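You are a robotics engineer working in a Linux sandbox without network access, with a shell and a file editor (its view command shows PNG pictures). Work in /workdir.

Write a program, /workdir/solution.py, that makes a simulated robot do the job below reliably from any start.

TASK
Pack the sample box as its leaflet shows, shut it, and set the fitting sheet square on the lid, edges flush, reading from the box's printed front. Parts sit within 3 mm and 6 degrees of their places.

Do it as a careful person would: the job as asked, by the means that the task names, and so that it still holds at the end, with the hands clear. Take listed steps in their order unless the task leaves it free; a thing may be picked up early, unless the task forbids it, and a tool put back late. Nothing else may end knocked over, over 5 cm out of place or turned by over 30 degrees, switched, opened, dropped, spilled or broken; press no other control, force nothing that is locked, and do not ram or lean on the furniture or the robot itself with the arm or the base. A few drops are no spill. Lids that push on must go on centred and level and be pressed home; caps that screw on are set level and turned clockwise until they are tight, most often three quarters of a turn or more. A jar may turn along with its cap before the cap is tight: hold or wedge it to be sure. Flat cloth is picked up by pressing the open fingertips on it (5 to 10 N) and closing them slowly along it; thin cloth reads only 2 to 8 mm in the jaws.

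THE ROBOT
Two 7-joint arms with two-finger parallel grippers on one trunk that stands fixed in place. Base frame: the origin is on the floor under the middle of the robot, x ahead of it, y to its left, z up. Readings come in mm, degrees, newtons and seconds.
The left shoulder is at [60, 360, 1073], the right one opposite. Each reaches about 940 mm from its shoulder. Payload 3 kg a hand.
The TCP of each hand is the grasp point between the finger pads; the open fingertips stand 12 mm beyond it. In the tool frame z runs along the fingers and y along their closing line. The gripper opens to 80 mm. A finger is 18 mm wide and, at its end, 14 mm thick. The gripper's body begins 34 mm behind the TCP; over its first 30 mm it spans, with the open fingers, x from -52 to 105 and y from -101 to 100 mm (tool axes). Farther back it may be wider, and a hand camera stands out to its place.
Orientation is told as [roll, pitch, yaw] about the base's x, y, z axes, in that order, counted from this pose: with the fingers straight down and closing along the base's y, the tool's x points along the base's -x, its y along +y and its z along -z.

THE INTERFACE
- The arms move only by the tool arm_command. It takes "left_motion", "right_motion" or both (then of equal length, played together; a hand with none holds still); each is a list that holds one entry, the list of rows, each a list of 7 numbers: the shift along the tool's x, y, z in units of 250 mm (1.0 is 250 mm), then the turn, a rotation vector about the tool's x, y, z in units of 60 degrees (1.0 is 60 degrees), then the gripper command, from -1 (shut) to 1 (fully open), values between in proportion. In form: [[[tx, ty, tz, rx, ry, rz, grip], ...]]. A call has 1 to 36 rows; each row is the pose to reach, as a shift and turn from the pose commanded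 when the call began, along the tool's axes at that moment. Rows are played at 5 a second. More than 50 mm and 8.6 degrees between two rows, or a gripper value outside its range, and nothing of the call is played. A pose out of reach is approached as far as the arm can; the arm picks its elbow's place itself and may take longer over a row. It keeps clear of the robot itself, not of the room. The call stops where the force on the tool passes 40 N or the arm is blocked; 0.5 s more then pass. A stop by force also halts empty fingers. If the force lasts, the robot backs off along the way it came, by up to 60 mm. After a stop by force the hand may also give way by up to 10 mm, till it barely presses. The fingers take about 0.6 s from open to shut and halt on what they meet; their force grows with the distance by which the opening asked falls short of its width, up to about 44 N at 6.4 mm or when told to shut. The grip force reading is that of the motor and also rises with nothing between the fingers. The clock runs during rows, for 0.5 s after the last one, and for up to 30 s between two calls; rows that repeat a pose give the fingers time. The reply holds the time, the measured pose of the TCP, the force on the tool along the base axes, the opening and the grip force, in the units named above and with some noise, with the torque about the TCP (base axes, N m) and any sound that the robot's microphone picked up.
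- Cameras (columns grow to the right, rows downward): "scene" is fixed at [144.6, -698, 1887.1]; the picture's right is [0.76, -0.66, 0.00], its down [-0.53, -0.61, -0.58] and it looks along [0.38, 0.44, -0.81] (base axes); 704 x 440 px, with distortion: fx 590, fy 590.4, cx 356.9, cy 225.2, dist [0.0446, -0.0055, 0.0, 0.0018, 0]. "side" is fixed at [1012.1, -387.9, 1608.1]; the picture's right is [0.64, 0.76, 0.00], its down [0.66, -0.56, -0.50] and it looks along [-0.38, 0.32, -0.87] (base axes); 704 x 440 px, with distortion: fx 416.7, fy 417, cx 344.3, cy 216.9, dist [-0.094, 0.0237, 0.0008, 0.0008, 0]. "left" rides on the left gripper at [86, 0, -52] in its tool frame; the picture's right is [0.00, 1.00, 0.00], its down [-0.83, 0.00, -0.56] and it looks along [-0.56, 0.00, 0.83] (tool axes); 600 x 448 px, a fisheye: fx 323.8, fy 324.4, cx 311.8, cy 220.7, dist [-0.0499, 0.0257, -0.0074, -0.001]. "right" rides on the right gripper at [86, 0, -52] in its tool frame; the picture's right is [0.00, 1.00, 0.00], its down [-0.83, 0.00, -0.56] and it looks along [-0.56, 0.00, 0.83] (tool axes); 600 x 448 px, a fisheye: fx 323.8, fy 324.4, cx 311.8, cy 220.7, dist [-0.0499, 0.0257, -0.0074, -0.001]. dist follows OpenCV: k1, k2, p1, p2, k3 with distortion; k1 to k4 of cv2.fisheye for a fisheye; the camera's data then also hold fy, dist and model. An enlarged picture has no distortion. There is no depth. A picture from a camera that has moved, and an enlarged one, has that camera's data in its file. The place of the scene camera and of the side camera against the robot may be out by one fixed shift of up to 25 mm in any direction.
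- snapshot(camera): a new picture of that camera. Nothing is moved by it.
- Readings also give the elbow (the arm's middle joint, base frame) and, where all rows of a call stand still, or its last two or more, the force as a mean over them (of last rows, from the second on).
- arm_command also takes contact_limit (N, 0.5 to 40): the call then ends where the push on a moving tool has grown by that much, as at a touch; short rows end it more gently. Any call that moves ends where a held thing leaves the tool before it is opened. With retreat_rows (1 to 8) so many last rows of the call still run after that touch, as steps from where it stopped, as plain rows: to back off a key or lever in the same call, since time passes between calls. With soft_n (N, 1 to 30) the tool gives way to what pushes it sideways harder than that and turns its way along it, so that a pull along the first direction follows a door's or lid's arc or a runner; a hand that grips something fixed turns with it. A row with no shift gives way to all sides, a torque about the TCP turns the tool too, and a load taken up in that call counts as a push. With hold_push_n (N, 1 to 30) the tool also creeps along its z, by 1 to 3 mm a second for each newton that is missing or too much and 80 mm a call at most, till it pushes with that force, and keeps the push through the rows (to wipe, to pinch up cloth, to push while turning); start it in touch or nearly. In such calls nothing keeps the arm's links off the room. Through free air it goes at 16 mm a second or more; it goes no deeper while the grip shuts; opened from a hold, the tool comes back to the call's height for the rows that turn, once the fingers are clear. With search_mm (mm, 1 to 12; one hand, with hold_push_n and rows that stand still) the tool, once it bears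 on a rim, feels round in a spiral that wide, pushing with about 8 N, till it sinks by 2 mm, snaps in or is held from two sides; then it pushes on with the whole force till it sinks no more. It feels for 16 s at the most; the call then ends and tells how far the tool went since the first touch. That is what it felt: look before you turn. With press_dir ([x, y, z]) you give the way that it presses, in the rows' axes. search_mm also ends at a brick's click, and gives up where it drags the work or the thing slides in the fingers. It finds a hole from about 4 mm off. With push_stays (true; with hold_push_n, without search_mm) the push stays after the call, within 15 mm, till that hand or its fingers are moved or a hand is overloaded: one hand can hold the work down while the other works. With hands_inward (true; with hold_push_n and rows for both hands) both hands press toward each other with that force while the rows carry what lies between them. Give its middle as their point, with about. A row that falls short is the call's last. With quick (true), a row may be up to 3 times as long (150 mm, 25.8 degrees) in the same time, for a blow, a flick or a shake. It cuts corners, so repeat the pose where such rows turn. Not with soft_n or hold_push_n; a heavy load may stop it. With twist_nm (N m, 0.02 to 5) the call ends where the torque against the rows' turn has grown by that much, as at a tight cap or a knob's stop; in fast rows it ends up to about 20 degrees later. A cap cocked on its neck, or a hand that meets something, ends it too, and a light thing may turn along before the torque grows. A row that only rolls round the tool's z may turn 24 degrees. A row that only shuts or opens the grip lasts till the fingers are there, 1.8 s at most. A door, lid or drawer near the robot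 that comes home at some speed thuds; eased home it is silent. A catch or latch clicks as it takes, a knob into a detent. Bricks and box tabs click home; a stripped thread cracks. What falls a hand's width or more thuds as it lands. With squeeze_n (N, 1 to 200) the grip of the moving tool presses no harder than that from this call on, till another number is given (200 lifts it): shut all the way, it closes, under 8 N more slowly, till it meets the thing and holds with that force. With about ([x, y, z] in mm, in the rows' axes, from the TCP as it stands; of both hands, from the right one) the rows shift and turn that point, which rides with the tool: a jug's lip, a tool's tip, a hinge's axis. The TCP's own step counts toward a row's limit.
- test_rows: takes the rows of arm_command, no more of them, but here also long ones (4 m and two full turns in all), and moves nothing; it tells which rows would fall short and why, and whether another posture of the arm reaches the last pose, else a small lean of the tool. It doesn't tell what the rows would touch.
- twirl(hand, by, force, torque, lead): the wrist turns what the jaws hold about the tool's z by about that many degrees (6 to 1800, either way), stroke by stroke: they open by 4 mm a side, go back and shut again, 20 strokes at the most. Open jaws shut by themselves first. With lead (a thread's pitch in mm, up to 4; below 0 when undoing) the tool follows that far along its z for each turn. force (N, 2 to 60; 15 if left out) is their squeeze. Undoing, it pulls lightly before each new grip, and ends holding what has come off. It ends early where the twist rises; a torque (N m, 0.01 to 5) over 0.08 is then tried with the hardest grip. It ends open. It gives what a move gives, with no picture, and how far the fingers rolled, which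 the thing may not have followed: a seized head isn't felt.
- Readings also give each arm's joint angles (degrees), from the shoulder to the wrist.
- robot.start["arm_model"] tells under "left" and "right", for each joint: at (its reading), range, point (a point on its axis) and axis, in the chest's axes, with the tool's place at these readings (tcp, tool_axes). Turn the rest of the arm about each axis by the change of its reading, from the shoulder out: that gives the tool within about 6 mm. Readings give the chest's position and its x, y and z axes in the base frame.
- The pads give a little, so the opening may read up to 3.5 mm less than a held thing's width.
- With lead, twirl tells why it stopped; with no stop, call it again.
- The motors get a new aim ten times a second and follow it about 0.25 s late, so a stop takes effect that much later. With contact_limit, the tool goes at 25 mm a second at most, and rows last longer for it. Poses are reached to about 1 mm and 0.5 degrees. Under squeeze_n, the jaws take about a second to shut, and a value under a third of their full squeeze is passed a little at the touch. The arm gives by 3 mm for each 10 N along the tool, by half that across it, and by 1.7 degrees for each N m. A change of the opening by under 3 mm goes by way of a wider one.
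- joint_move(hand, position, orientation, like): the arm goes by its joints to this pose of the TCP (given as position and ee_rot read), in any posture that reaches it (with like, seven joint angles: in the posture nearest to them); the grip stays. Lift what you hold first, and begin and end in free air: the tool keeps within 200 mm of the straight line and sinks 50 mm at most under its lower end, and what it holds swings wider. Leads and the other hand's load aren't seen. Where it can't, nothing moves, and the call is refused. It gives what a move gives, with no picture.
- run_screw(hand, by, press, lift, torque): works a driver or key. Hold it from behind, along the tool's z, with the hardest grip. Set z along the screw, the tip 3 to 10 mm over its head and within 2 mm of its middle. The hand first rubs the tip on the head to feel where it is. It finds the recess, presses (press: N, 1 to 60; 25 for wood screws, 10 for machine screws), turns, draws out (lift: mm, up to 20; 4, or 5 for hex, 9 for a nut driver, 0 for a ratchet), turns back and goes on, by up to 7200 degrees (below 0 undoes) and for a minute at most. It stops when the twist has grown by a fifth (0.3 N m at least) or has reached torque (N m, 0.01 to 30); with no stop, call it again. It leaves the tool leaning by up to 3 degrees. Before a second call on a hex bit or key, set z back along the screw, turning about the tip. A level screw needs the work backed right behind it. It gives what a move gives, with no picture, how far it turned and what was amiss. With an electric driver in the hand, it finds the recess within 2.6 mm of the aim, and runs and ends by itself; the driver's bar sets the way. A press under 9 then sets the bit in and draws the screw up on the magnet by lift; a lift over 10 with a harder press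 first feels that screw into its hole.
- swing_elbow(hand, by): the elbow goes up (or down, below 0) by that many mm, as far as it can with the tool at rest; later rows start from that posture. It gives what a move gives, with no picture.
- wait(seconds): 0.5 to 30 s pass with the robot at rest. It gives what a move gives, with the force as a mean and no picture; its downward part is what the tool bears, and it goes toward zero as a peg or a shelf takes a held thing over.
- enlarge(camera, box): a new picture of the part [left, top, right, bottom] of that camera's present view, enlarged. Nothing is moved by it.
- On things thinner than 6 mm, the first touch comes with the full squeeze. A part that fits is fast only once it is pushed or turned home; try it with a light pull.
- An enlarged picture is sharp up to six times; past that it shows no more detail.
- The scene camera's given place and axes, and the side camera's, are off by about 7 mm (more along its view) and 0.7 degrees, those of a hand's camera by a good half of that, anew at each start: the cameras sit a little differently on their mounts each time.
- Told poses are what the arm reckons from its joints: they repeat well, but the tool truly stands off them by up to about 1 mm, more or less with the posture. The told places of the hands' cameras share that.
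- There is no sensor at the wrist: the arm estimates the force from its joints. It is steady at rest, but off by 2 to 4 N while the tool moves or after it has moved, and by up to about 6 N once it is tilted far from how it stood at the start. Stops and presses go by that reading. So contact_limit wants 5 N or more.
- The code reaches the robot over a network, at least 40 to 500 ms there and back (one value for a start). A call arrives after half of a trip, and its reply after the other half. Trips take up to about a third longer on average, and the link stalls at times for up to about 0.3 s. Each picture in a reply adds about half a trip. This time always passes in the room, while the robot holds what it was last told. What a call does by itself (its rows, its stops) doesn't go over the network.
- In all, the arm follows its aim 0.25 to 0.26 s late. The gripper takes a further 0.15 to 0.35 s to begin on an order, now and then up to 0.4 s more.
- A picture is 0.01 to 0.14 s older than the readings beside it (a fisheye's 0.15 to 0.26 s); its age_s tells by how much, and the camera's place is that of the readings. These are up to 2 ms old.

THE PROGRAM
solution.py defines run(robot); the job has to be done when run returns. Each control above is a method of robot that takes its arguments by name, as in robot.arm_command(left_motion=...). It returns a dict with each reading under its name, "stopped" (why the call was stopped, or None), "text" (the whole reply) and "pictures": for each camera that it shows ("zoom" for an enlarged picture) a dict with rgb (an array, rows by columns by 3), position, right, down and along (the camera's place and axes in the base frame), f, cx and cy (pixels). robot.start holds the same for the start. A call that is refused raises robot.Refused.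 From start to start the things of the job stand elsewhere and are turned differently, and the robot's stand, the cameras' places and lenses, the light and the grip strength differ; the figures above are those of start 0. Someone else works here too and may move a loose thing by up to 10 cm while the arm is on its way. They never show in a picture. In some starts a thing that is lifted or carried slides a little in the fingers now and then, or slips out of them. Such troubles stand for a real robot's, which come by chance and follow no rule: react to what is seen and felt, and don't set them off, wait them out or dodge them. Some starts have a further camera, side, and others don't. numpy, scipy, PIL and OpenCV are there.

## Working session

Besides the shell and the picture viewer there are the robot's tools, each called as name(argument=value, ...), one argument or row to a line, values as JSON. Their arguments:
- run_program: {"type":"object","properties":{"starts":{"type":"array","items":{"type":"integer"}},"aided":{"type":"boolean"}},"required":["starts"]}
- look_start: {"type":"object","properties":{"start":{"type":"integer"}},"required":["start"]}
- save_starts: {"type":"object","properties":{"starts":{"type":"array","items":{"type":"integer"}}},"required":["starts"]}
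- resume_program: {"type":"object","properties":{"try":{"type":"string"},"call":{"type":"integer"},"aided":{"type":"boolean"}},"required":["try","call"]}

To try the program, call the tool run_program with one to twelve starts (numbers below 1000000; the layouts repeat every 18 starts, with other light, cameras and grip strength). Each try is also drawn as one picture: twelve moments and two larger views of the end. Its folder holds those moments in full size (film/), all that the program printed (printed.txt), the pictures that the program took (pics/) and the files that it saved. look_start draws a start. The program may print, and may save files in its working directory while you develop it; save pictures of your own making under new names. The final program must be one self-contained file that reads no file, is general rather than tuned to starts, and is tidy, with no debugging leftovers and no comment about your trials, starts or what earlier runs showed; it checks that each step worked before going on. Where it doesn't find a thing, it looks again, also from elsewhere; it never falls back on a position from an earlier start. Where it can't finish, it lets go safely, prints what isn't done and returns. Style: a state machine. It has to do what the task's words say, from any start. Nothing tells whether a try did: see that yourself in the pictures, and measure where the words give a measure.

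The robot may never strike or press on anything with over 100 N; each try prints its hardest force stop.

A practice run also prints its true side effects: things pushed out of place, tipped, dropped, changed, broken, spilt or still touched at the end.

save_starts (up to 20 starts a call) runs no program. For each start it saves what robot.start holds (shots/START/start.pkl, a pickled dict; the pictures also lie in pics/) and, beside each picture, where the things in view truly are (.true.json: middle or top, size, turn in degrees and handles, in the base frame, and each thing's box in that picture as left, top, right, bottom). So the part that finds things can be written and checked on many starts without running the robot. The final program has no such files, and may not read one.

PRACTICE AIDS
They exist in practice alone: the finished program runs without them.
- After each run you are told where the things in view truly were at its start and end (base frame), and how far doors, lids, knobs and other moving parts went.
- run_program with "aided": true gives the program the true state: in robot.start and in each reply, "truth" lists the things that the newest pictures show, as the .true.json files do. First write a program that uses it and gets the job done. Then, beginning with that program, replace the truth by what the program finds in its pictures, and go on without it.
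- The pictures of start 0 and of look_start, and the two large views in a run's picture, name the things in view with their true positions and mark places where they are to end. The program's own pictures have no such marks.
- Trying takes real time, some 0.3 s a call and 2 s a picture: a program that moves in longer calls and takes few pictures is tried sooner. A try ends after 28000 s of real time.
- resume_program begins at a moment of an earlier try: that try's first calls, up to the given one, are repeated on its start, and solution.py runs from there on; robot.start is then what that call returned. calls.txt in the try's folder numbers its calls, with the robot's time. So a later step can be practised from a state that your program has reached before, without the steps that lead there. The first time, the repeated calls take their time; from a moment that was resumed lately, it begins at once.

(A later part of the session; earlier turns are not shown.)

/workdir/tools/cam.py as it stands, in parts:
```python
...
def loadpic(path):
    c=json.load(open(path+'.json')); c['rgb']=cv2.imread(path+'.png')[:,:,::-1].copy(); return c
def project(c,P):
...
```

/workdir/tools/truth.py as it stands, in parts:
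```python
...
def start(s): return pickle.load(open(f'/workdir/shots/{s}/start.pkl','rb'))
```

View /tmp/a.png

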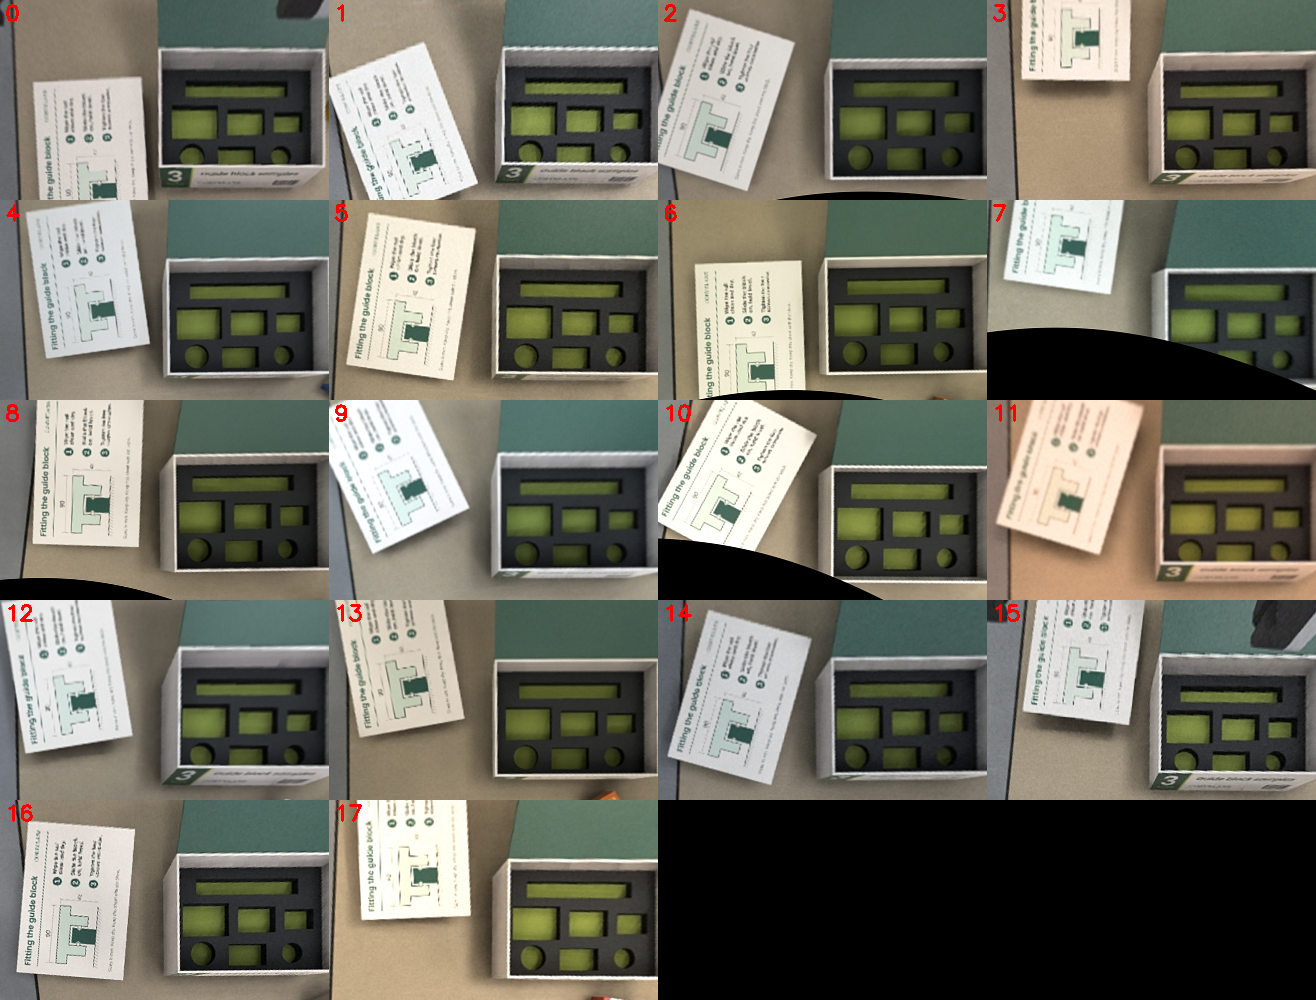

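```bash
cd /workdir; mkdir -p exp; cat > exp/lib.py <<'E'
import numpy as np, cv2, json
from scipy.spatial.transform import Rotation as Rot
R0=np.diag([-1.,1,-1])
CAMP=np.array([86.,0,-52]); CAMR=np.array([[0,1,0],[-.827,0,-.5622],[-.5622,0,.827]])
def E(r,p,y): return Rot.from_euler('xyz',[r,p,y],degrees=True).as_matrix()@R0
def RZ(a): return Rot.from_euler('z',a,degrees=True).as_matrix()
def RX(a): return Rot.from_euler('x',a,degrees=True).as_matrix()
def RY(a): return Rot.from_euler('y',a,degrees=True).as_matrix()
class B:
    def __init__(s,robot):
        s.robot=robot; s.r=robot.start; s.g={h:robot.start[h+'_gripper_width']/40-1 for h in('left','right')}; s.T={}; s.note(s.r); s.n=0
    def note(s,r):
        for t in r.get('truth',[]) or []: s.T[t['name']]=t
    def pose(s,h): return np.array(s.r[h+'_position'],float), E(*s.r[h+'_ee_rot'])
    def path(s,h,pts,step=40,turn=8,hold=1,**kw):
        p0,Ra=s.pose(h); rows=[]; pp,Rp,gp=p0,Ra,s.g[h]
        for q in pts:
            p=np.array(q[0],float); R=q[1] if q[1] is not None else Rp; g=gp if len(q)<3 else q[2]/40-1
            w=Rot.from_matrix(Rp.T@R).as_rotvec(degrees=True)
            n=int(max(np.linalg.norm(p-pp)/step,np.linalg.norm(w)/turn))+1
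            for k in range(1,n+1):
                Rk=Rp@Rot.from_rotvec(w*k/n,degrees=True).as_matrix(); pk=pp+(p-pp)*k/n
                rows.append((pk,Rk,gp+(g-gp)*k/n))
            pp,Rp,gp=p,R,g
        rows+=[rows[-1]]*hold
        while rows:
            ch,rows=rows[:20 if len(rows)>36 else 36],rows[20 if len(rows)>36 else 36:]
            p0,Ra=s.pose(h)
            M=[[float(x) for x in (*(Ra.T@(p-p0)/250),*(Rot.from_matrix(Ra.T@R).as_rotvec(degrees=True)/60),min(1,max(-1,g)))] for p,R,g in ch]
            s.r=s.robot.arm_command(**{h+'_motion':[M]},**kw); s.g[h]=ch[-1][2]
            if s.r['stopped']: print('STOP',s.r['stopped']); break
        return s.r
    def move(s,h,p,R=None,g=None,**kw):
        return s.path(h,[(p,R) if g is None else (p,R,g)],**kw)
    def grip(s,h,w,**kw):
        s.g[h]=w/40-1
        s.r=s.robot.arm_command(**{h+'_motion':[[[0,0,0,0,0,0,s.g[h]]]*2]},**kw); return s.r
    def show(s,h,tag=''):
        r=s.r; print(tag,'t',r['time_s'],r[h+'_position'],r[h+'_ee_rot'],'F',r[h+'_contact_force'],'M',r[h+'_moment'],'w',r[h+'_gripper_width'],r[h+'_gripper_force'],{k:v for k,v in r.items() if 'sound' in k or 'heard' in k})
    def campose(s,target,dist,yaw,tilt,roll=0):
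        R=RZ(yaw)@RX(roll)@RY(34.2-tilt)@R0
        c=np.array(target,float)-dist*(R@CAMR[2]); return c-R@CAMP,R
    def zoom(s,h,box,name=None):
        z=s.robot.enlarge(camera=h,box=[int(b) for b in box]); s.note(z); p=z['pictures']['zoom']; s.save(p,h,name,z); return p
    def snap(s,h,name=None):
        z=s.robot.snapshot(camera=h); s.note(z); p=z['pictures'][h]; s.save(p,h,name,z); return p
    def zoomat(s,h,P,half,name=None):
        if h in('left','right'):
            p,R=s.pose(h); q=CAMR@(R.T@(np.array(P)-p)-CAMP); c=s.robot.start['pictures'][h]
            rr=np.hypot(q[0],q[1]); th=np.arctan2(rr,q[2]); u=np.array([c['cx'],c['cy']])+c['f']*th*q[:2]/max(rr,1e-6)
        else:
            c=CAMS[h]; q=np.array([c['right'],c['down'],c['along']])@(np.array(P)-c['position']); u=np.array([c['cx'],c['cy']])+c['f']*q[:2]/q[2]
        k=c['f']*half/np.linalg.norm(q); H,W=c['rgb'].shape[:2]
        return s.zoom(h,[max(0,u[0]-k),max(0,u[1]-k),min(W,u[0]+k),min(H,u[1]+k)],name)
    def save(s,p,h,name,z):
        if not name: return
        cv2.imwrite(name+'.png',p['rgb'][:,:,::-1])
        d={k:(v.tolist() if hasattr(v,'tolist') else v) for k,v in p.items() if k!='rgb'}
        if h in('left','right'): d['tcp']=s.r[h+'_position']; d['rot']=s.r[h+'_ee_rot']; d['width']=s.r[h+'_gripper_width']
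        d['truth']=z.get('truth')
        json.dump(d,open(name+'.json','w'))
CAMS={}
def boxframe(b):
    t=b.T['white sample box']; R=RZ(t['yaw']+90); c=np.array([*t['centre'][:2],730.]); return c,R,t['yaw']+90
E
cat > exp/e1.py <<'E'
def run(robot):
    b=B(robot); CAMS.update(robot.start['pictures'])
    c,R,yaw=boxframe(b)
    b.move('left',[450,330,1050],E(0,0,0))
    i=0
    for yw,tl,d in [(0,0,290),(0,25,290),(90,20,280),(-80,20,290),(45,0,260),(150,15,290)]:
        p,Q=b.campose(c+[0,0,30],d,yaw+yw,tl)
        b.move('right',p,Q); b.show('right'); b.zoomat('right',c+[0,0,30],140,f'box{i}'); i+=1
    p,Q=b.campose(c+[0,0,30],290,yaw+60,20); b.move('right',p,Q)
    for n in ['large show block','yellow grease pot','small show block','sample rail']:
        t=np.array(b.T[n]['centre']); p,Q=b.campose(t,240,10,35); b.move('right',p,Q); b.zoomat('right',t,70,n.split()[0]+'_'+n.split()[1])
    # the left hand seen by the right camera
    b.move('right',[450,-200,1000],E(0,0,0))
    b.move('left',[520,220,1000],E(0,0,-90))
    p,Q=b.campose([520,220,1040],400,90,80); b.move('right',p,Q); b.show('right'); b.show('left')
    b.zoomat('right',[520,220,1050],140,'handA'); b.zoomat('right',[520,220,1010],65,'handB')
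    b.grip('left',20);  b.zoomat('right',[520,220,1010],65,'handC')
    b.move('left',[520,220,1000],E(0,0,0)); b.show('left')
    b.zoomat('right',[520,220,1070],150,'handD')
    b.move('left',[520,220,1000],E(0,0,90)); b.show('left')
    b.zoomat('right',[520,220,1050],140,'handE')
    b.snap('left','fing20'); b.grip('left',0); b.snap('left','fing0')
    b.zoomat('right',[520,220,1010],65,'handF')
E
cat > mk.sh <<'E'
cat exp/lib.py exp/$1.py > solution.py
E
sh mk.sh e1
```

```text
(no output)
```

run_program(
  starts=[0],
  aided=true,
)

```text
start 0: the program ran to its end; ended at 62 s after 37 calls; force stops 0; side effects: none; picture: runs/003_start0/film.png
truly, at the start (base frame, mm): white sample box middle [624.0, -48.0, 759.0], turned -92.0 degrees; sample rail middle [833.0, -325.0, 740.0], turned 9.0 degrees; large show block middle [724.0, -248.0, 743.0], turned -82.0 degrees; medium show block middle [773.0, -163.0, 741.0], turned -173.0 degrees; small show block middle [485.0, -372.0, 740.0], turned 119.0 degrees; yellow grease pot middle [659.0, -205.0, 744.0], turned -100.0 degrees; white cap pot middle [721.0, -343.0, 743.0], turned -163.0 degrees; orange seal pack middle [568.0, -279.0, 742.0], turned -103.0 degrees; fitting sheet middle [582.0, 154.0, 765.0], turned 1.0 degrees; blue camera head middle [572.0, -438.0, 779.0], turned -90.0 degrees; sheet rest middle [582.0, 154.0, 747.0], turned -83.0 degrees; green magnet head middle [634.0, -438.0, 781.0], turned -90.0 degrees; sample box lid middle [770.0, -53.0, 827.0], turned to 150.0 degrees (shut 0.0, open 150.0); tool block middle [665.0, -438.0, 763.0], turned -90.0 degrees; red probe head middle [696.0, -438.0, 775.0], turned -90.0 degrees; dock post middle [645.0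, -528.0, 775.0], turned -94.0 degrees
truly, at the end (base frame, mm): white sample box middle [624.0, -48.0, 759.0], turned -92.0 degrees; sample rail middle [833.0, -325.0, 740.0], turned 9.0 degrees; large show block middle [724.0, -248.0, 743.0], turned -82.0 degrees; medium show block middle [773.0, -163.0, 741.0], turned -173.0 degrees; small show block middle [485.0, -372.0, 740.0], turned 119.0 degrees; yellow grease pot middle [659.0, -205.0, 744.0], turned -100.0 degrees; white cap pot middle [721.0, -343.0, 743.0], turned -163.0 degrees; orange seal pack middle [568.0, -279.0, 742.0], turned -103.0 degrees; fitting sheet middle [582.0, 154.0, 765.0], turned 1.0 degrees; sample box lid middle [770.0, -53.0, 827.0], turned to 150.0 degrees (shut 0.0, open 150.0); red tape gun middle [709.0, 495.0, 759.0], turned 10.0 degrees
truly, parts that move: sample box lid turns from 0 (shut) to 150 (open) degrees: 150 at the start, 150 to 150 on the way, 150 at the end
 t 5.5 [666.6, -49.9, 958.5] [-0.2, 34.1, -2.3] F [1.3, -1.4, -1.6] M [0.22, 0.14, 0.09] w 80.0 0.0 {}
 t 7.8 [577.6, -46.7, 958.0] [0.3, 9.3, -1.7] F [-1.6, -0.9, 0.3] M [0.23, -0.27, 0.16] w 80.0 0.0 {}
 t 11.6 [623.2, -73.6, 951.7] [0.0, 14.3, 87.9] F [-0.2, 2.3, -0.2] M [-0.32, 0.12, 0.19] w 80.0 0.1 {}
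 t 17.3 [619.5, -19.8, 961.0] [-0.3, 14.3, -82.4] F [-0.6, 1.0, 1.8] M [-0.13, 0.02, 0.13] w 80.0 0.0 {}
 t 21.2 [648.2, -19.6, 932.9] [-3.9, 31.7, 22.1] F [-1.5, -1.3, 0.1] M [0.26, -0.08, 0.13] w 80.0 0.0 {}
 t 25.7 [633.4, -54.0, 963.8] [0.0, 19.1, 147.8] F [-1.2, 1.3, 0.2] M [0.04, -0.01, -0.01] w 80.0 0.2 {}
 t 49.6 [520.1, -76.9, 1135.6] [-0.5, -45.8, 90.4] F [0.2, 0.9, 1.6] M [0.1, 0.19, 0.06] w 80.0 0.1 {}
 t 49.6 [520.2, 219.8, 1000.5] [0.0, -0.1, -89.9] F [0.7, 0.9, 1.4] M [-0.19, 0.1, -0.06] w 80.0 0.1 {}
 t 55.8 [519.7, 220.6, 1000.0] [0.1, -0.3, -0.1] F [0.5, 1.8, 0.3] M [-0.26, 0.0, -0.08] w 20.3 0.1 {}
 t 59.5 [521.2, 219.7, 999.6] [0.5, -0.1, 90.2] F [0.0, 0.1, 1.0] M [-0.16, 0.01, -0.02] w 20.3 0.0 {}
```

```bash
cd /workdir; ls runs/003_start0; cat > tools/mont.py <<'E'
import sys,cv2,numpy as np
out,cols,sc=sys.argv[1],int(sys.argv[2]),float(sys.argv[3])
ims=[cv2.imread(f) for f in sys.argv[4:]]
ims=[cv2.resize(i,None,fx=sc,fy=sc,interpolation=cv2.INTER_AREA if sc<1 else cv2.INTER_CUBIC) for i in ims]
H=max(i.shape[0] for i in ims);W=max(i.shape[1] for i in ims)
ims=[cv2.copyMakeBorder(i,0,H-i.shape[0],0,W-i.shape[1],0) for i in ims]
for i,f in zip(ims,sys.argv[4:]): cv2.putText(i,f.split('/')[-1][:-4],(4,14),0,.45,(255,0,255),1)
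while len(ims)%cols: ims.append(ims[0]*0)
cv2.imwrite(out,np.vstack([np.hstack(ims[k:k+cols]) for k in range(0,len(ims),cols)]))
E
cd runs/003_start0; python3 ../../tools/mont.py /tmp/a.png 3 0.8 hand?.png;  python3 ../../tools/mont.py /tmp/b.png 4 0.62 box?.png large*png yellow*png small*png sample*png fing*png
```

```text
box0.json
box0.png
box1.json
box1.png
box2.json
box2.png
box3.json
box3.png
box4.json
box4.png
box5.json
box5.png
calls.txt
film
film.png
fing0.json
fing0.png
fing20.json
fing20.png
handA.json
handA.png
handB.json
handB.png
handC.json
handC.png
handD.json
handD.png
handE.json
handE.png
handF.json
handF.png
large_show.json
large_show.png
pics
printed.txt
sample_rail.json
sample_rail.png
small_show.json
small_show.png
solution.py
yellow_grease.json
yellow_grease.png
```

View /tmp/a.png

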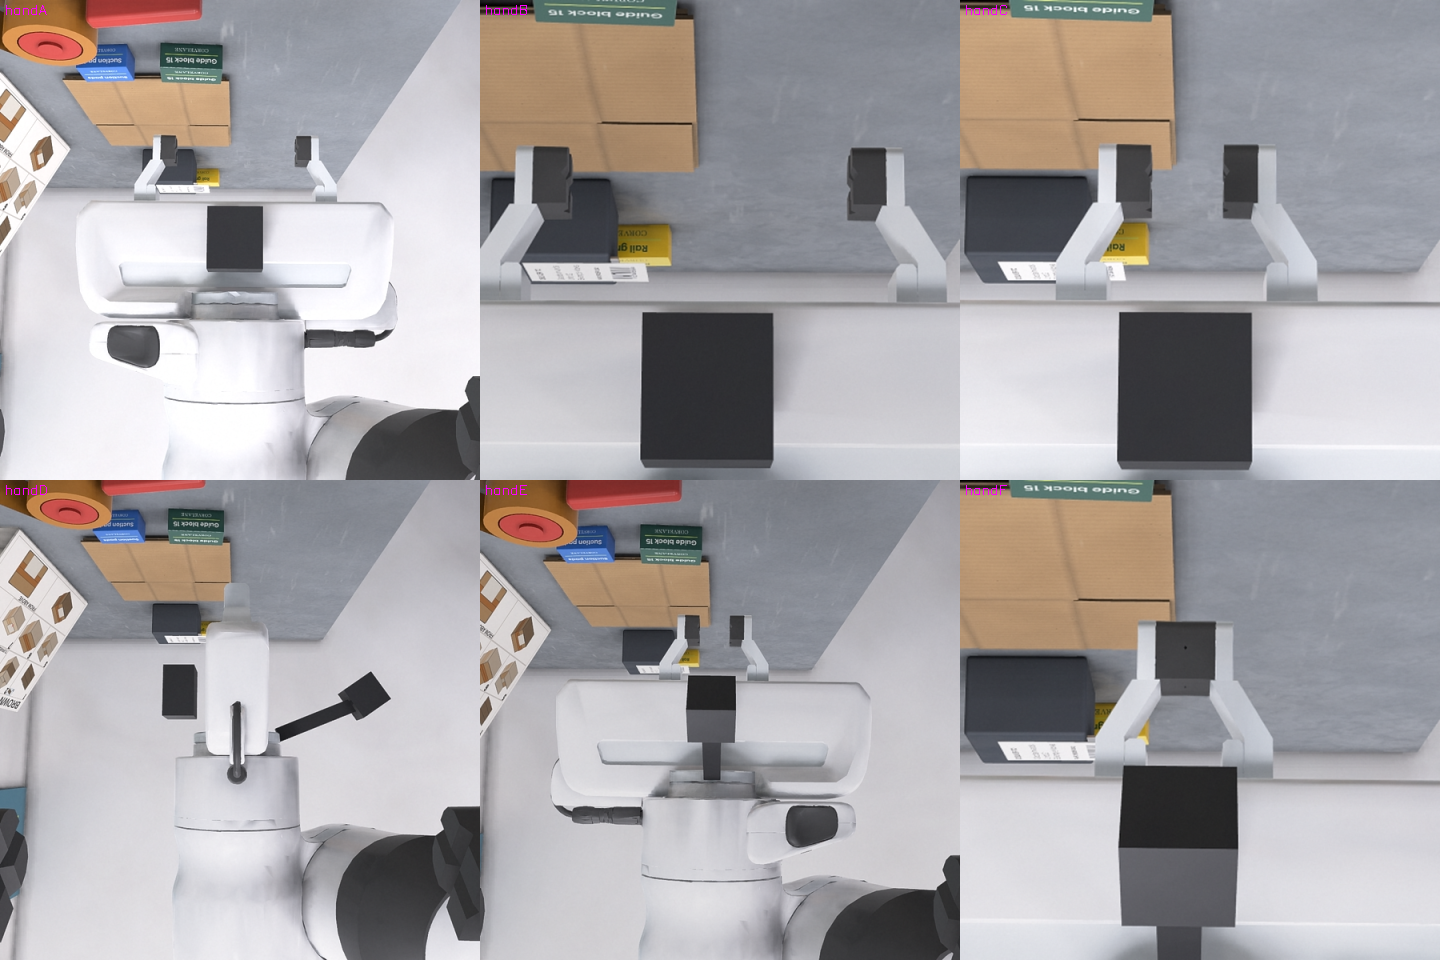

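View /tmp/b.png

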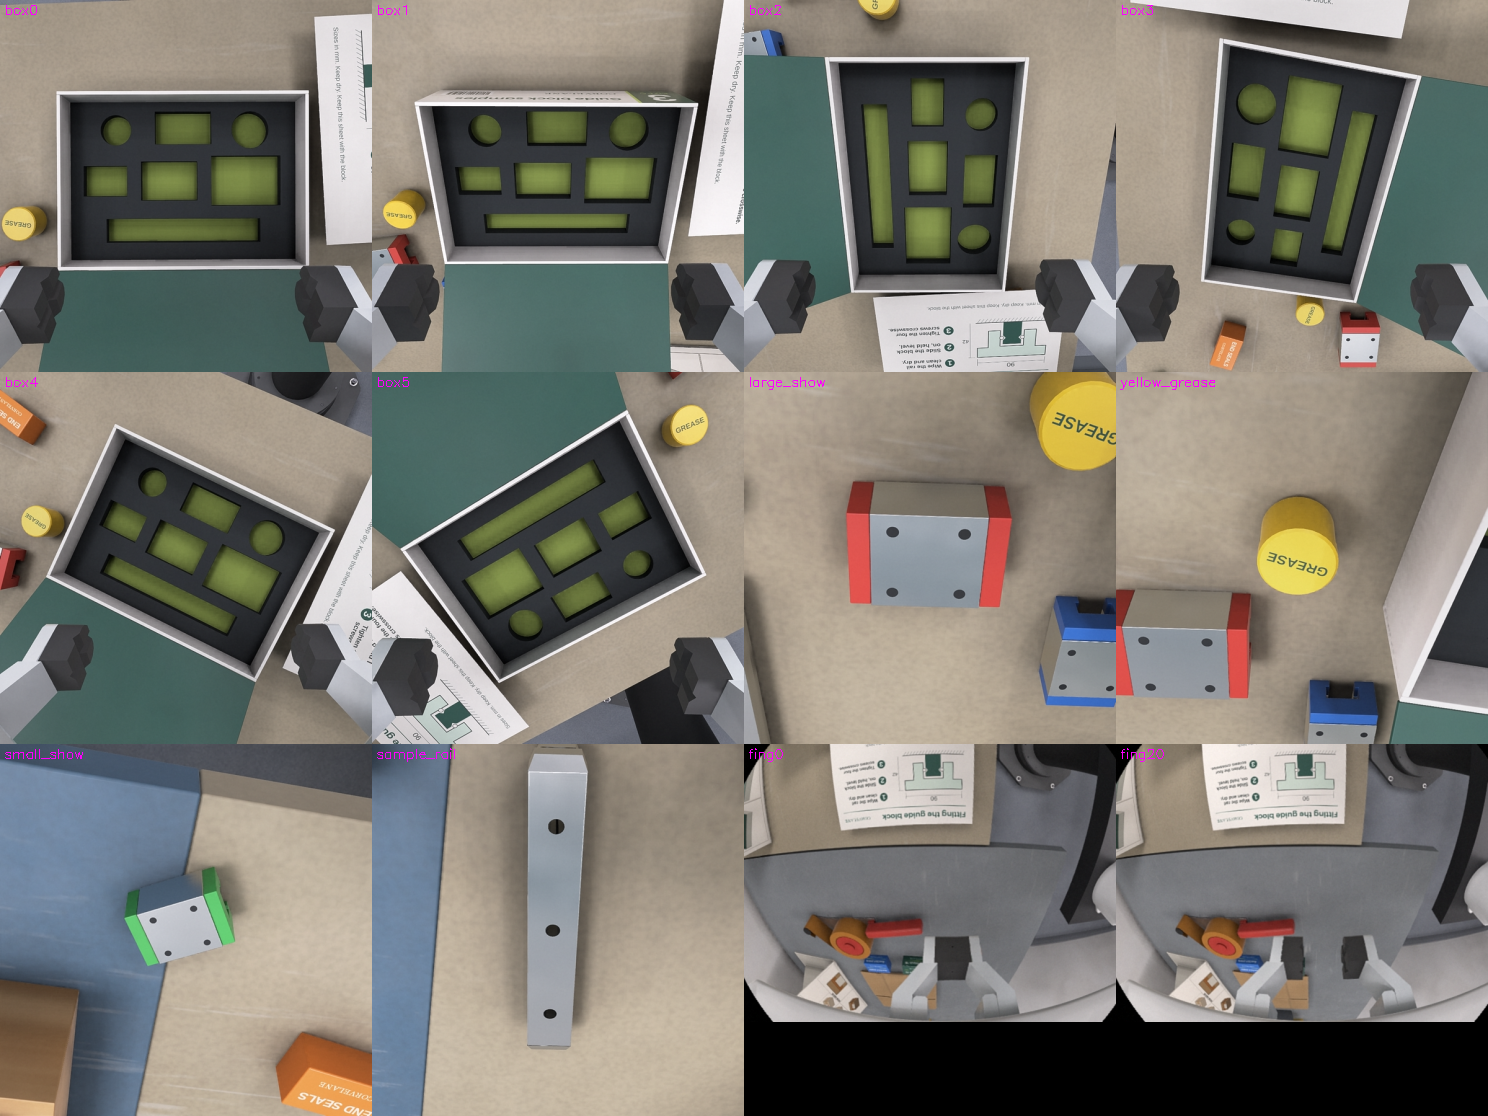

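```bash
cd /workdir; cat > tools/measure_box.py <<'E'
import sys; sys.path.insert(0,'tools')
from cam import *
from scipy.spatial.transform import Rotation as Rot
from scipy.optimize import least_squares
from scipy.ndimage import map_coordinates
run=sys.argv[1]
pics=[loadpic(f'{run}/box{i}') for i in range(6)]
t=[q for q in pics[0]['truth'] if q['name']=='white sample box'][0]
names=['cx','cy','cz','rx','ry','rz','bx','by','bz','yaw','wall','hx','hy','zf','zp']
P=dict(cx=0,cy=0,cz=0,rx=0,ry=0,rz=0,bx=t['centre'][0],by=t['centre'][1],bz=730,yaw=t['yaw']+90,wall=2.5,hx=76,hy=107,zf=18,zp=6)
pk={'rail':(46,0,12,72),'large':(0,60,24,33),'med':(0,-12,19,27),'small':(0,-72,15,21),'or':(-48,0,16,27),'yel':(-48,63,18,0),'wh':(-48,-63,15,0)}
for k,v in pk.items():
    for a,b in zip('xyab',v): P[k+a]=b
keys=[k for k in P if k not in('yelb','whb')]
def cam(c,P):
    R=np.array([c['right'],c['down'],c['along']]); d=dict(c)
    d['position']=np.array(c['position'])+R.T@[P['cx'],P['cy'],P['cz']]
    R=Rot.from_rotvec([P['rx'],P['ry'],P['rz']],degrees=True).as_matrix()@R
    d['right'],d['down'],d['along']=R; return d
def W(P,q):
    return q@Rot.from_euler('z',P['yaw'],degrees=True).as_matrix().T+[P['bx'],P['by'],P['bz']]
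def rect(x,y,a,b,z,n=10):
    s=np.linspace(-.8,.8,n); o=np.ones(n)
    p=np.concatenate([np.c_[a*o,b*s],np.c_[-a*o,b*s],np.c_[a*s,b*o],np.c_[a*s,-b*o]])+[x,y]
    nn=np.concatenate([np.c_[o,0*o],np.c_[-o,0*o],np.c_[0*o,o],np.c_[0*o,-o]])
    return np.c_[p,np.full(len(p),z)],np.c_[nn,np.zeros(len(p))]
def circ(x,y,a,z,n=24):
    s=np.arange(n)*2*np.pi/n; nn=np.c_[np.cos(s),np.sin(s),0*s]; return nn*a+[x,y,z],nn
def edges(P):
    L=[]
    for k in pk:
        for kind,z in(('top',P['zf']),('floor',P['zp'])):
            p,n=rect(P[k+'x'],P[k+'y'],P[k+'a'],P[k+'b'],z) if pk[k][3] else circ(P[k+'x'],P[k+'y'],P[k+'a'],z)
            L.append((kind,p,n))
    L.append(('foam',*rect(0,0,P['hx']-P['wall'],P['hy']-P['wall'],P['zf'],20)))
    L.append(('rimin',*rect(0,0,P['hx']-P['wall'],P['hy']-P['wall'],58,20)))
    L.append(('rimout',*rect(0,0,P['hx'],P['hy'],58,20)))
    return np.concatenate([[k]*len(p) for k,p,n in L]),np.concatenate([p for k,p,n in L]),np.concatenate([n for k,p,n in L])
for it,rad in enumerate([25,18,12,8,5,4,3,3]):
    obs=[]
    kind,p,n=edges(P)
    for c in pics:
        d=cam(c,P); eye=(d['position']-W(P,np.zeros(3)))@Rot.from_euler('z',P['yaw'],degrees=True).as_matrix()
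        face=((eye-p)*n).sum(1)/np.linalg.norm(eye-p,axis=1)
        at=p+(eye-p)*((58-p[:,2])/(eye[2]-p[:,2]))[:,None]
        ins=(abs(at[:,0])<72.5)&(abs(at[:,1])<103.5)
        ok=((kind=='top')&(face>0.02)|(kind=='floor')&(face<-.02)|(kind=='foam')&(face<-.05))&ins|(kind=='rimin')&(face>.03)|(kind=='rimout')&(face<-.03)
        u=project(d,W(P,p)); tg=project(d,W(P,p+np.cross(n,[0,0,1])*.1))-u; N=np.c_[tg[:,1],-tg[:,0]]; N/=np.linalg.norm(N,axis=1)[:,None]
        N*=np.sign(((project(d,W(P,p+n*.1))-u)*N).sum(1))[:,None]
        im=cv2.GaussianBlur(c['rgb'].astype(np.float32),(0,0),.7)
        s=np.arange(-rad-1,rad+1.01,.5); q=u[:,None]+s[None,:,None]*N[:,None]
        def samp(ch): return map_coordinates(ch,[q[...,1],q[...,0]],order=1,mode='nearest')
        G=samp(im[...,1]-im[...,2]); L=samp(im.mean(2))
        pr=np.where(((kind=='top')|(kind=='floor'))[:,None],-samp(im[...,1]) if rad<6 else -G,np.where((kind=='rimout')[:,None],-L,L))
        g=pr[:,2:]-pr[:,:-2]; j=g[:,1:-1].argmax(1)+1; i=np.arange(len(j))
        a,b,cc=g[i,j-1],g[i,j],g[i,j+1]; off=s[j+1]+.5*np.clip(.5*(a-cc)/(a-2*b+cc-1e-9),-1,1)
        ok&=(b>4)&(u.min(1)>5)&(u.max(1)<595)
        obs.append((np.where(ok)[0],(u+off[:,None]*N)[ok],N[ok]))
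    free=keys if it>1 else names[:10]
    def res(x):
        Q=dict(P); Q.update(zip(free,x)); _,p,_=edges(Q)
        r=[((project(cam(c,Q),W(Q,p[i]))-m)*N).sum(1) for c,(i,m,N) in zip(pics,obs)]
        return np.concatenate(r+[[Q['cx']/5,Q['cy']/5,Q['cz']/5,(Q['hx']-76)*10,(Q['hy']-107)*10]])
    o=least_squares(res,[P[k] for k in free],loss='cauchy',f_scale=rad/5); P.update(zip(free,o.x))
    print(it,len(o.fun),np.median(abs(o.fun)).round(2))
print({k:round(float(v),2) for k,v in P.items()}); print(t)
for c,(i,m,N) in zip(pics,obs):
    _,p,_=edges(P); r=((project(cam(c,P),W(P,p[i]))-m)*N).sum(1); print([(k,round(float(np.median(r[kind[i]==k])),2)) for k in np.unique(kind[i]).tolist()],np.median(abs(r)).round(2))
json.dump({k:float(v) for k,v in P.items()},open(run+'/fit.json','w'))
E
python3 tools/measure_box.py runs/003_start0
```

```text
0 2182 2.21
1 2286 1.51
2 2203 0.19
3 2247 0.19
4 2240 0.19
5 2238 0.19
6 2228 0.18
7 2227 0.18
{'cx': 2.44, 'cy': 4.81, 'cz': -4.99, 'rx': 0.26, 'ry': -0.12, 'rz': -1.19, 'bx': 623.78, 'by': -47.71, 'bz': 729.24, 'yaw': -3.12, 'wall': 2.96, 'hx': 75.96, 'hy': 106.97, 'zf': 33.83, 'zp': 24.96, 'railx': 46.03, 'raily': 0.04, 'raila': 10.98, 'railb': 70.88, 'largex': -0.0, 'largey': 58.05, 'largea': 22.92, 'largeb': 31.89, 'medx': -0.03, 'medy': -13.05, 'meda': 17.91, 'medb': 25.92, 'smallx': -0.05, 'smally': -71.96, 'smalla': 13.91, 'smallb': 19.95, 'orx': -49.02, 'ory': 0.01, 'ora': 14.95, 'orb': 25.91, 'yelx': -47.01, 'yely': 62.05, 'yela': 16.8, 'yelb': 0.0, 'whx': -47.05, 'why': -61.94, 'wha': 13.85, 'whb': 0.0}
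{'name': 'white sample box', 'centre': [624.0, -48.0, 759.0], 'size': [214.0, 152.0, 58.0], 'yaw': -92.0, 'tilt': 0, 'foot_top_z': [730.0, 788.0]}
[('floor', -0.01), ('foam', -0.07), ('rimout', -0.07), ('top', 0.16)] 0.19
[('floor', 0.09), ('foam', 0.07), ('rimin', 0.0), ('rimout', 0.15), ('top', -0.07)] 0.14
[('floor', 0.19), ('foam', 0.09), ('rimout', 0.12), ('top', -0.06)] 0.25
[('floor', -0.16), ('foam', -0.2), ('rimout', -0.05), ('top', 0.1)] 0.21
[('floor', -0.08), ('foam', -0.07), ('rimout', -0.14), ('top', 0.06)] 0.14
[('floor', -0.13), ('foam', 0.05), ('rimout', 0.26), ('top', 0.02)] 0.19
```

```bash
cd /workdir; cat > exp/e2.py <<'E'
def run(robot):
    b=B(robot); CAMS.update(robot.start['pictures'])
    c,R,yaw=boxframe(b)
    def lidpt(a,r,off,y):
        a=np.radians(a); return c+R@np.array([76-r*np.cos(a)+off*np.sin(a),y,58+r*np.sin(a)+off*np.cos(a)])
    def lid(tag):
        b.snap('side'); print(tag,'lid',b.T['sample box lid']['now'],b.T['white sample box']['centre'],b.T['white sample box']['yaw'],b.T['white sample box']['tilt'])
    Q=R@E(0,-65,-90)
    b.move('right',[450,-380,1000],E(0,0,0))
    p0,Ra=b.pose('left'); p=lidpt(150,130,25,170)+[0,0,60]
    print(robot.test_rows(left_motion=[[[*map(float,Ra.T@(p-p0)/250),*map(float,Rot.from_matrix(Ra.T@Q).as_rotvec(degrees=True)/60),1.0]]]))
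    print(robot.test_rows(left_motion=[[[-3,0,0,0,0,0,1.0]]]))
    Q=R@E(0,60,90)
    print(robot.test_rows(left_motion=[[[*map(float,Ra.T@(p-p0)/250),*map(float,Rot.from_matrix(Ra.T@Q).as_rotvec(degrees=True)/60),1.0]]]))
    b.path('left',[([600,250,1000],R@E(0,20,45),0),(p,Q,0)]); b.show('left'); print(b.r['text'])
    b.path('left',[(lidpt(150,130,25,170),Q),(lidpt(150,130,25,97),Q)],step=15); b.show('left'); lid('in')
    b.snap('left','l0')
    for a0,a1 in[(150,125),(125,100),(100,75),(75,45)]:
        b.path('left',[(lidpt(a,130,16,97),Q) for a in np.linspace(a0,a1,8)],step=15); b.show('left'); lid('pushed %d'%a1)
        b.move('left',lidpt(a1,130,35,97),Q); robot.wait(seconds=2); lid('left')
        b.snap('left','l%d'%a1)
E
sh mk.sh e2
```

```text
(no output)
```

run_program(
  starts=[0],
  aided=true,
)

```text
start 0: the program ran to its end; ended at 40 s after 32 calls; force stops 0; side effects: none; picture: runs/004_start0/film.png
truly, at the start (base frame, mm): white sample box middle [624.0, -48.0, 759.0], turned -92.0 degrees; sample rail middle [833.0, -325.0, 740.0], turned 9.0 degrees; large show block middle [724.0, -248.0, 743.0], turned -82.0 degrees; medium show block middle [773.0, -163.0, 741.0], turned -173.0 degrees; small show block middle [485.0, -372.0, 740.0], turned 119.0 degrees; yellow grease pot middle [659.0, -205.0, 744.0], turned -100.0 degrees; white cap pot middle [721.0, -343.0, 743.0], turned -163.0 degrees; orange seal pack middle [568.0, -279.0, 742.0], turned -103.0 degrees; fitting sheet middle [582.0, 154.0, 765.0], turned 1.0 degrees; blue camera head middle [572.0, -438.0, 779.0], turned -90.0 degrees; sheet rest middle [582.0, 154.0, 747.0], turned -83.0 degrees; green magnet head middle [634.0, -438.0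, 781.0], turned -90.0 degrees; sample box lid middle [770.0, -53.0, 827.0], turned to 150.0 degrees (shut 0.0, open 150.0); tool block middle [665.0, -438.0, 763.0], turned -90.0 degrees; red probe head middle [696.0, -438.0, 775.0], turned -90.0 degrees; dock post middle [645.0, -528.0, 775.0], turned -94.0 degrees
truly, at the end (base frame, mm): white sample box middle [626.0, -54.0, 759.0], turned -95.0 degrees; sample rail middle [833.0, -325.0, 740.0], turned 9.0 degrees; large show block middle [724.0, -248.0, 743.0], turned -82.0 degrees; medium show block middle [773.0, -163.0, 741.0], turned -173.0 degrees; small show block middle [485.0, -372.0, 740.0], turned 119.0 degrees; yellow grease pot middle [659.0, -205.0, 744.0], turned -100.0 degrees; white cap pot middle [721.0, -343.0, 743.0], turned -163.0 degrees; orange seal pack middle [568.0, -279.0, 742.0], turned -103.0 degrees; fitting sheet middle [582.0, 154.0, 765.0], turned 1.0 degrees; sample box lid middle [622.0, -53.0, 789.0], turned to -0.0 degrees (shut 0.0, open 150.0); sheet rest middle [582.0, 154.0, 747.0], turned -83.0 degrees; blue camera head middle [572.0, -438.0, 779.0], turned -90.0 degrees; green magnet head middle [634.0, -438.0, 781.0], turned -90.0 degrees; red probe head middle [696.0, -438.0, 775.0], turned -90.0 degrees; tool block middle [665.0, -438.0, 763.0], turned -90.0 degrees; dock post middle [645.0, -528.0, 775.0], turned -94.0 degrees
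truly, parts that move: sample box lid turns from 0 (shut) to 150 (open) degrees: 150 at the start, -0 to 150 on the way, -0 at the end
0, 'tilt': 0, 'foot_top_z': [730.0, 765.0]}, {'name': 'red probe head', 'centre': [696.0, -438.0, 775.0], 'size': [40.0, 40.0, 81.0], 'yaw': -90.0, 'tilt': 0, 'foot_top_z': [735.0, 816.0]}, {'name': 'tool block', 'centre': [665.0, -438.0, 763.0], 'size': [54.0, 250.0, 66.0], 'yaw': -90.0, 'tilt': 0, 'foot_top_z': [730.0, 796.0]}, {'name': 'dock post', 'centre': [645.0, -528.0, 775.0], 'size': [32.0, 44.0, 90.0], 'yaw': -94.0, 'tilt': 0, 'foot_top_z': [730.0, 820.0]}, {'name': 'sample box lid', 'centre': [770.0, -53.0, 827.0], 'handles': [[830.0, -55.0, 862.0]], 'moves': 'turns', 'axis': [0.03, 1.0, 0.0], 'pivot': [700.0, -50.0, 788.0], 'now': 150.0, 'shut_open': [0.0, 150.0]}], 'pictures': {}}
 t 6.1 [831.1, 114.4, 890.5] [0.2, 60.1, 88.2] F [0.3, 1.7, 1.3] M [-0.13, 0.03, -0.02] w 0.0 33.7 {}
time_s: 6.1
left_position: [831.1, 114.4, 890.5]
left_ee_rot: [0.2, 60.1, 88.2]
left_contact_force: [0.3, 1.7, 1.3]
left_moment: [-0.13, 0.03, -0.02]
left_gripper_width: 0.0
left_gripper_force: 33.7
left_joint angles: [3.0, 65.7, 7.3, 52.6, 58.2, 70.5, 68.5]
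left_elbow: [381.0, 333.0, 1129.1]
right_position: [450.3, -380.6, 1000.0]
right_ee_rot: [0.0, 0.0, 0.0]
right_contact_force: [0.6, 1.3, 0.1]
right_moment: [-0.14, 0.11, 0.28]
right_gripper_width: 80.0
right_gripper_force: 0.1
right_joint angles: [-4.0, -21.9, 1.0, 152.9, 0.5, 49.0, -3.4]
right_elbow: [19.2, -355.9, 1396.9]
left joints allow a turn about the tool's z of: [290.0, -50.0]
chest position: [-0.1, 0.0, 1073.1]
chest axes: [[1.0, 0.0, 0.0], [0.0, 1.0, 0.0], [0.0, 0.0, 1.0]]
 t 8.9 [828.0, 42.5, 832.4] [0.0, 60.1, 88.0] F [-0.5, 2.7, 2.0] M [-0.16, -0.01, 0.2] w 0.0 34.3 {}
in lid 149.5 [624.0, -49.0, 759.0] -93.0 0
 t 12.1 [791.0, 43.0, 885.1] [-0.1, 60.1, 88.0] F [1.0, 3.3, 1.1] M [-0.09, 0.03, -0.04] w 0.0 34.0 {}
pushed 125 lid 120.4 [625.0, -51.0, 759.0] -94.0 0
left lid 129.5 [625.0, -51.0, 759.0] -94.0 0
 t 19.9 [741.7, 44.8, 913.7] [0.1, 60.1, 88.4] F [0.9, 2.1, 1.9] M [0.0, 0.06, -0.08] w 0.0 33.8 {}
pushed 100 lid 96.3 [626.0, -53.0, 759.0] -95.0 0
left lid 104.1 [626.0, -53.0, 759.0] -95.0 0
 t 27.6 [685.5, 46.5, 917.9] [-0.7, 59.9, 87.4] F [1.0, 1.8, 2.1] M [-0.03, 0.03, -0.03] w 0.0 34.5 {}
pushed 75 lid 70.0 [626.0, -54.0, 759.0] -95.0 0
left lid 70.0 [626.0, -54.0, 759.0] -95.0 0
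 t 35.2 [623.3, 48.2, 891.8] [-0.2, 60.3, 87.9] F [-0.2, 1.9, 0.5] M [-0.09, -0.05, 0.09] w 0.0 33.6 {'heard': 'click'}
pushed 45 lid -0.0 [626.0, -54.0, 759.0] -95.0 0
left lid -0.0 [626.0, -54.0, 759.0] -95.0 0
```

```bash
cd /workdir; cat runs/004_start0/printed.txt | cut -c1-400 | head -40
```

```text
{'stopped': None, 'text': 'every row is in reach', 'every row is in reach': '', 'truth': [{'name': 'white sample box', 'centre': [624.0, -48.0, 759.0], 'size': [214.0, 152.0, 58.0], 'yaw': -92.0, 'tilt': 0, 'foot_top_z': [730.0, 788.0]}, {'name': 'sample rail', 'centre': [833.0, -325.0, 740.0], 'size': [140.0, 20.0, 20.0], 'yaw': 9.0, 'tilt': 0, 'foot_top_z': [730.0, 750.0]}, {'name': 'large show 
{'stopped': None, 'text': 'left hand would fall short: row 1 (row 1: the arm is stretched; short by 441.0 mm and 0.0 degrees; no clear posture reaches the last pose from here)', 'left hand would fall short': 'row 1 (row 1: the arm is stretched; short by 441.0 mm and 0.0 degrees; no clear posture reaches the last pose from here)', 'truth': [{'name': 'white sample box', 'centre': [624.0, -48.0, 759.
{'stopped': None, 'text': 'every row is in reach', 'every row is in reach': '', 'truth': [{'name': 'white sample box', 'centre': [624.0, -48.0, 759.0], 'size': [214.0, 152.0, 58.0], 'yaw': -92.0, 'tilt': 0, 'foot_top_z': [730.0, 788.0]}, {'name': 'sample rail', 'centre': [833.0, -325.0, 740.0], 'size': [140.0, 20.0, 20.0], 'yaw': 9.0, 'tilt': 0, 'foot_top_z': [730.0, 750.0]}, {'name': 'large show 
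 t 6.1 [831.1, 114.4, 890.5] [0.2, 60.1, 88.2] F [0.3, 1.7, 1.3] M [-0.13, 0.03, -0.02] w 0.0 33.7 {}
time_s: 6.1
left_position: [831.1, 114.4, 890.5]
left_ee_rot: [0.2, 60.1, 88.2]
left_contact_force: [0.3, 1.7, 1.3]
left_moment: [-0.13, 0.03, -0.02]
left_gripper_width: 0.0
left_gripper_force: 33.7
left_joint angles: [3.0, 65.7, 7.3, 52.6, 58.2, 70.5, 68.5]
left_elbow: [381.0, 333.0, 1129.1]
right_position: [450.3, -380.6, 1000.0]
right_ee_rot: [0.0, 0.0, 0.0]
right_contact_force: [0.6, 1.3, 0.1]
right_moment: [-0.14, 0.11, 0.28]
right_gripper_width: 80.0
right_gripper_force: 0.1
right_joint angles: [-4.0, -21.9, 1.0, 152.9, 0.5, 49.0, -3.4]
right_elbow: [19.2, -355.9, 1396.9]
left joints allow a turn about the tool's z of: [290.0, -50.0]
chest position: [-0.1, 0.0, 1073.1]
chest axes: [[1.0, 0.0, 0.0], [0.0, 1.0, 0.0], [0.0, 0.0, 1.0]]
 t 8.9 [828.0, 42.5, 832.4] [0.0, 60.1, 88.0] F [-0.5, 2.7, 2.0] M [-0.16, -0.01, 0.2] w 0.0 34.3 {}
in lid 149.5 [624.0, -49.0, 759.0] -93.0 0
 t 12.1 [791.0, 43.0, 885.1] [-0.1, 60.1, 88.0] F [1.0, 3.3, 1.1] M [-0.09, 0.03, -0.04] w 0.0 34.0 {}
pushed 125 lid 120.4 [625.0, -51.0, 759.0] -94.0 0
left lid 129.5 [625.0, -51.0, 759.0] -94.0 0
 t 19.9 [741.7, 44.8, 913.7] [0.1, 60.1, 88.4] F [0.9, 2.1, 1.9] M [0.0, 0.06, -0.08] w 0.0 33.8 {}
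pushed 100 lid 96.3 [626.0, -53.0, 759.0] -95.0 0
left lid 104.1 [626.0, -53.0, 759.0] -95.0 0
 t 27.6 [685.5, 46.5, 917.9] [-0.7, 59.9, 87.4] F [1.0, 1.8, 2.1] M [-0.03, 0.03, -0.03] w 0.0 34.5 {}
pushed 75 lid 70.0 [626.0, -54.0, 759.0] -95.0 0
left lid 70.0 [626.0, -54.0, 759.0] -95.0 0
 t 35.2 [623.3, 48.2, 891.8] [-0.2, 60.3, 87.9] F [-0.2, 1.9, 0.5] M [-0.09, -0.05, 0.09] w 0.0 33.6 {'heard': 'click'}
pushed 45 lid -0.0 [626.0, -54.0, 759.0] -95.0 0
left lid -0.0 [626.0, -54.0, 759.0] -95.0 0
```

```bash
cd /workdir; cat > exp/e3.py <<'E'
def run(robot):
    b=B(robot); CAMS.update(robot.start['pictures'])
    c,R,yaw=boxframe(b)
    def lidpt(a,r,off,y):
        a=np.radians(a); return c+R@np.array([76-r*np.cos(a)+off*np.sin(a),y,58+r*np.sin(a)+off*np.cos(a)])
    def lid(tag):
        b.snap('side'); print(tag,'lid',b.T['sample box lid']['now'],b.T['white sample box']['centre'],b.T['white sample box']['yaw'],b.T['white sample box']['tilt'],b.r.get('heard'))
    def Q(a): return R@RY(np.clip(90-a,-35,35))@E(0,86,90)
    b.move('right',[450,-380,1000],E(0,0,0))
    b.path('left',[([600,250,1000],R@E(0,20,45),50),(lidpt(150,120,0,150)+[0,0,60],Q(150),50),(lidpt(150,120,0,150),Q(150),50)]); b.show('left')
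    b.path('left',[(lidpt(150,120,0,107),Q(150))],step=15); b.snap('left','l0'); lid('in')
    b.grip('left',30)
    a0=150
    for a1 in[85,75,55,47]:
        b.path('left',[(lidpt(a,120,0,107),Q(a),30 if a>125 or a<55 else 10) for a in np.linspace(a0,a1,2+int(abs(a0-a1)/5))],step=15); lid('pushed %d'%a1)
        b.grip('left',80); robot.wait(seconds=8); lid('left'); a0=a1
        b.grip('left',30)
    b.path('left',[(lidpt(a,120,0,107),Q(a),30) for a in np.linspace(a0,25,6)],step=10); lid('low'); b.show('left')
    b.move('left',lidpt(25,120,0,140),step=10); lid('out')
    b.move('left',lidpt(25,120,0,140)+[0,0,120])
    # sheet
    t=b.T['fitting sheet']; S=RZ(t['yaw']); sc=np.array([*t['centre'][:2],765.])
    def hp(edge,S,th,w,zc=2):
        Q=S@RY(-(90-th))@E(0,0,-90); up=S@np.array([np.sin(np.radians(th)),0,np.cos(np.radians(th))])
        return edge+up*w/2-Q[:,2]*zc,Q,w
    def edge(phi): return sc+S@np.array([72-177*np.cos(np.radians(phi)),0,177*np.sin(np.radians(phi))])
    p,q,w=hp(edge(0)+S@[-25,0,-3],S,44,80,-2)
    b.path('left',[([600,200,1000],E(0,0,0),80),(p+[0,0,120],q,80)]); b.show('left'); print(b.r['left_joint angles'])
    b.path('left',[(p,q)],step=15); b.show('left'); b.zoomat('side',sc,170,'s0')
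    b.path('left',[hp(edge(0)+[0,0,-2],S,44,80,-2)],step=8); b.show('left'); b.snap('left','s1')
    pts=[hp(edge(f),S,th,w,-2) for f,th,w in[(2,42,80),(6,36,70),(10,30,56),(14,24,40),(18,21,20),(21,21,8)]]
    for p,q,w in pts: print(round((p-34*q[:,2])[2]-100*abs(q[2,1])-730,1),end=' ')
    b.path('left',pts,step=5,turn=3); b.show('left'); b.snap('left','s2'); b.zoomat('side',sc,170,'s3'); print(b.T['fitting sheet'])
    b.path('left',[hp(edge(21),S,21,0,-2)],step=2); b.grip('left',0); b.show('left')
    p,q=b.pose('left'); b.move('left',p+[0,0,100],step=15); b.show('left'); b.snap('left','s4'); b.zoomat('side',sc+[0,0,100],170,'s5'); print(b.T['fitting sheet'])
    c,R,yaw=boxframe(b); S2=R@RZ(-90); lc=c+[0,0,61]
    def edge2(phi): return lc+S2@np.array([105-210*np.cos(np.radians(phi)),0,210*np.sin(np.radians(phi))])
    b.path('left',[hp(edge2(15)+[0,0,40],S2,15,0,-2)],step=20,turn=5); b.show('left'); print(b.r['left_joint angles']);b.zoomat('side',lc,170,'s6'); print(b.T['fitting sheet'])
    b.path('left',[hp(edge2(15)+[0,0,1],S2,15,0,-2)],step=8); b.show('left'); b.snap('left','s7')
    pts=[hp(edge2(f),S2,th,w,-2) for f,th,w in[(15,15,8),(12,22,30),(9,30,56),(6.5,40,70)]]
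    b.path('left',pts,step=5,turn=3); b.show('left'); b.zoomat('side',lc,170,'s8'); print(b.T['fitting sheet'])
    p,q=b.pose('left'); b.move('left',p+S2@[-25,0,0],step=4); b.zoomat('side',lc,170,'s9'); print(b.T['fitting sheet'],b.T['white sample box'])
    b.path('left',[(p+S2@[-25,0,60],q),(lc+[0,0,100],R@E(0,0,0),80),(lc+[0,0,20],R@E(0,0,0),80)])
    b.move('left',lc+[0,0,5],step=2,contact_limit=5); b.show('left'); 
    p,q=b.pose('left'); b.move('left',p+[6,0,0],RZ(3)@q,step=2,turn=1); b.show('left'); b.move('left',p+[6,0,100]); b.snap('left','s10'); print(b.T['fitting sheet'],b.T['white sample box'])
E
sh mk.sh e3
```

```text
(no output)
```

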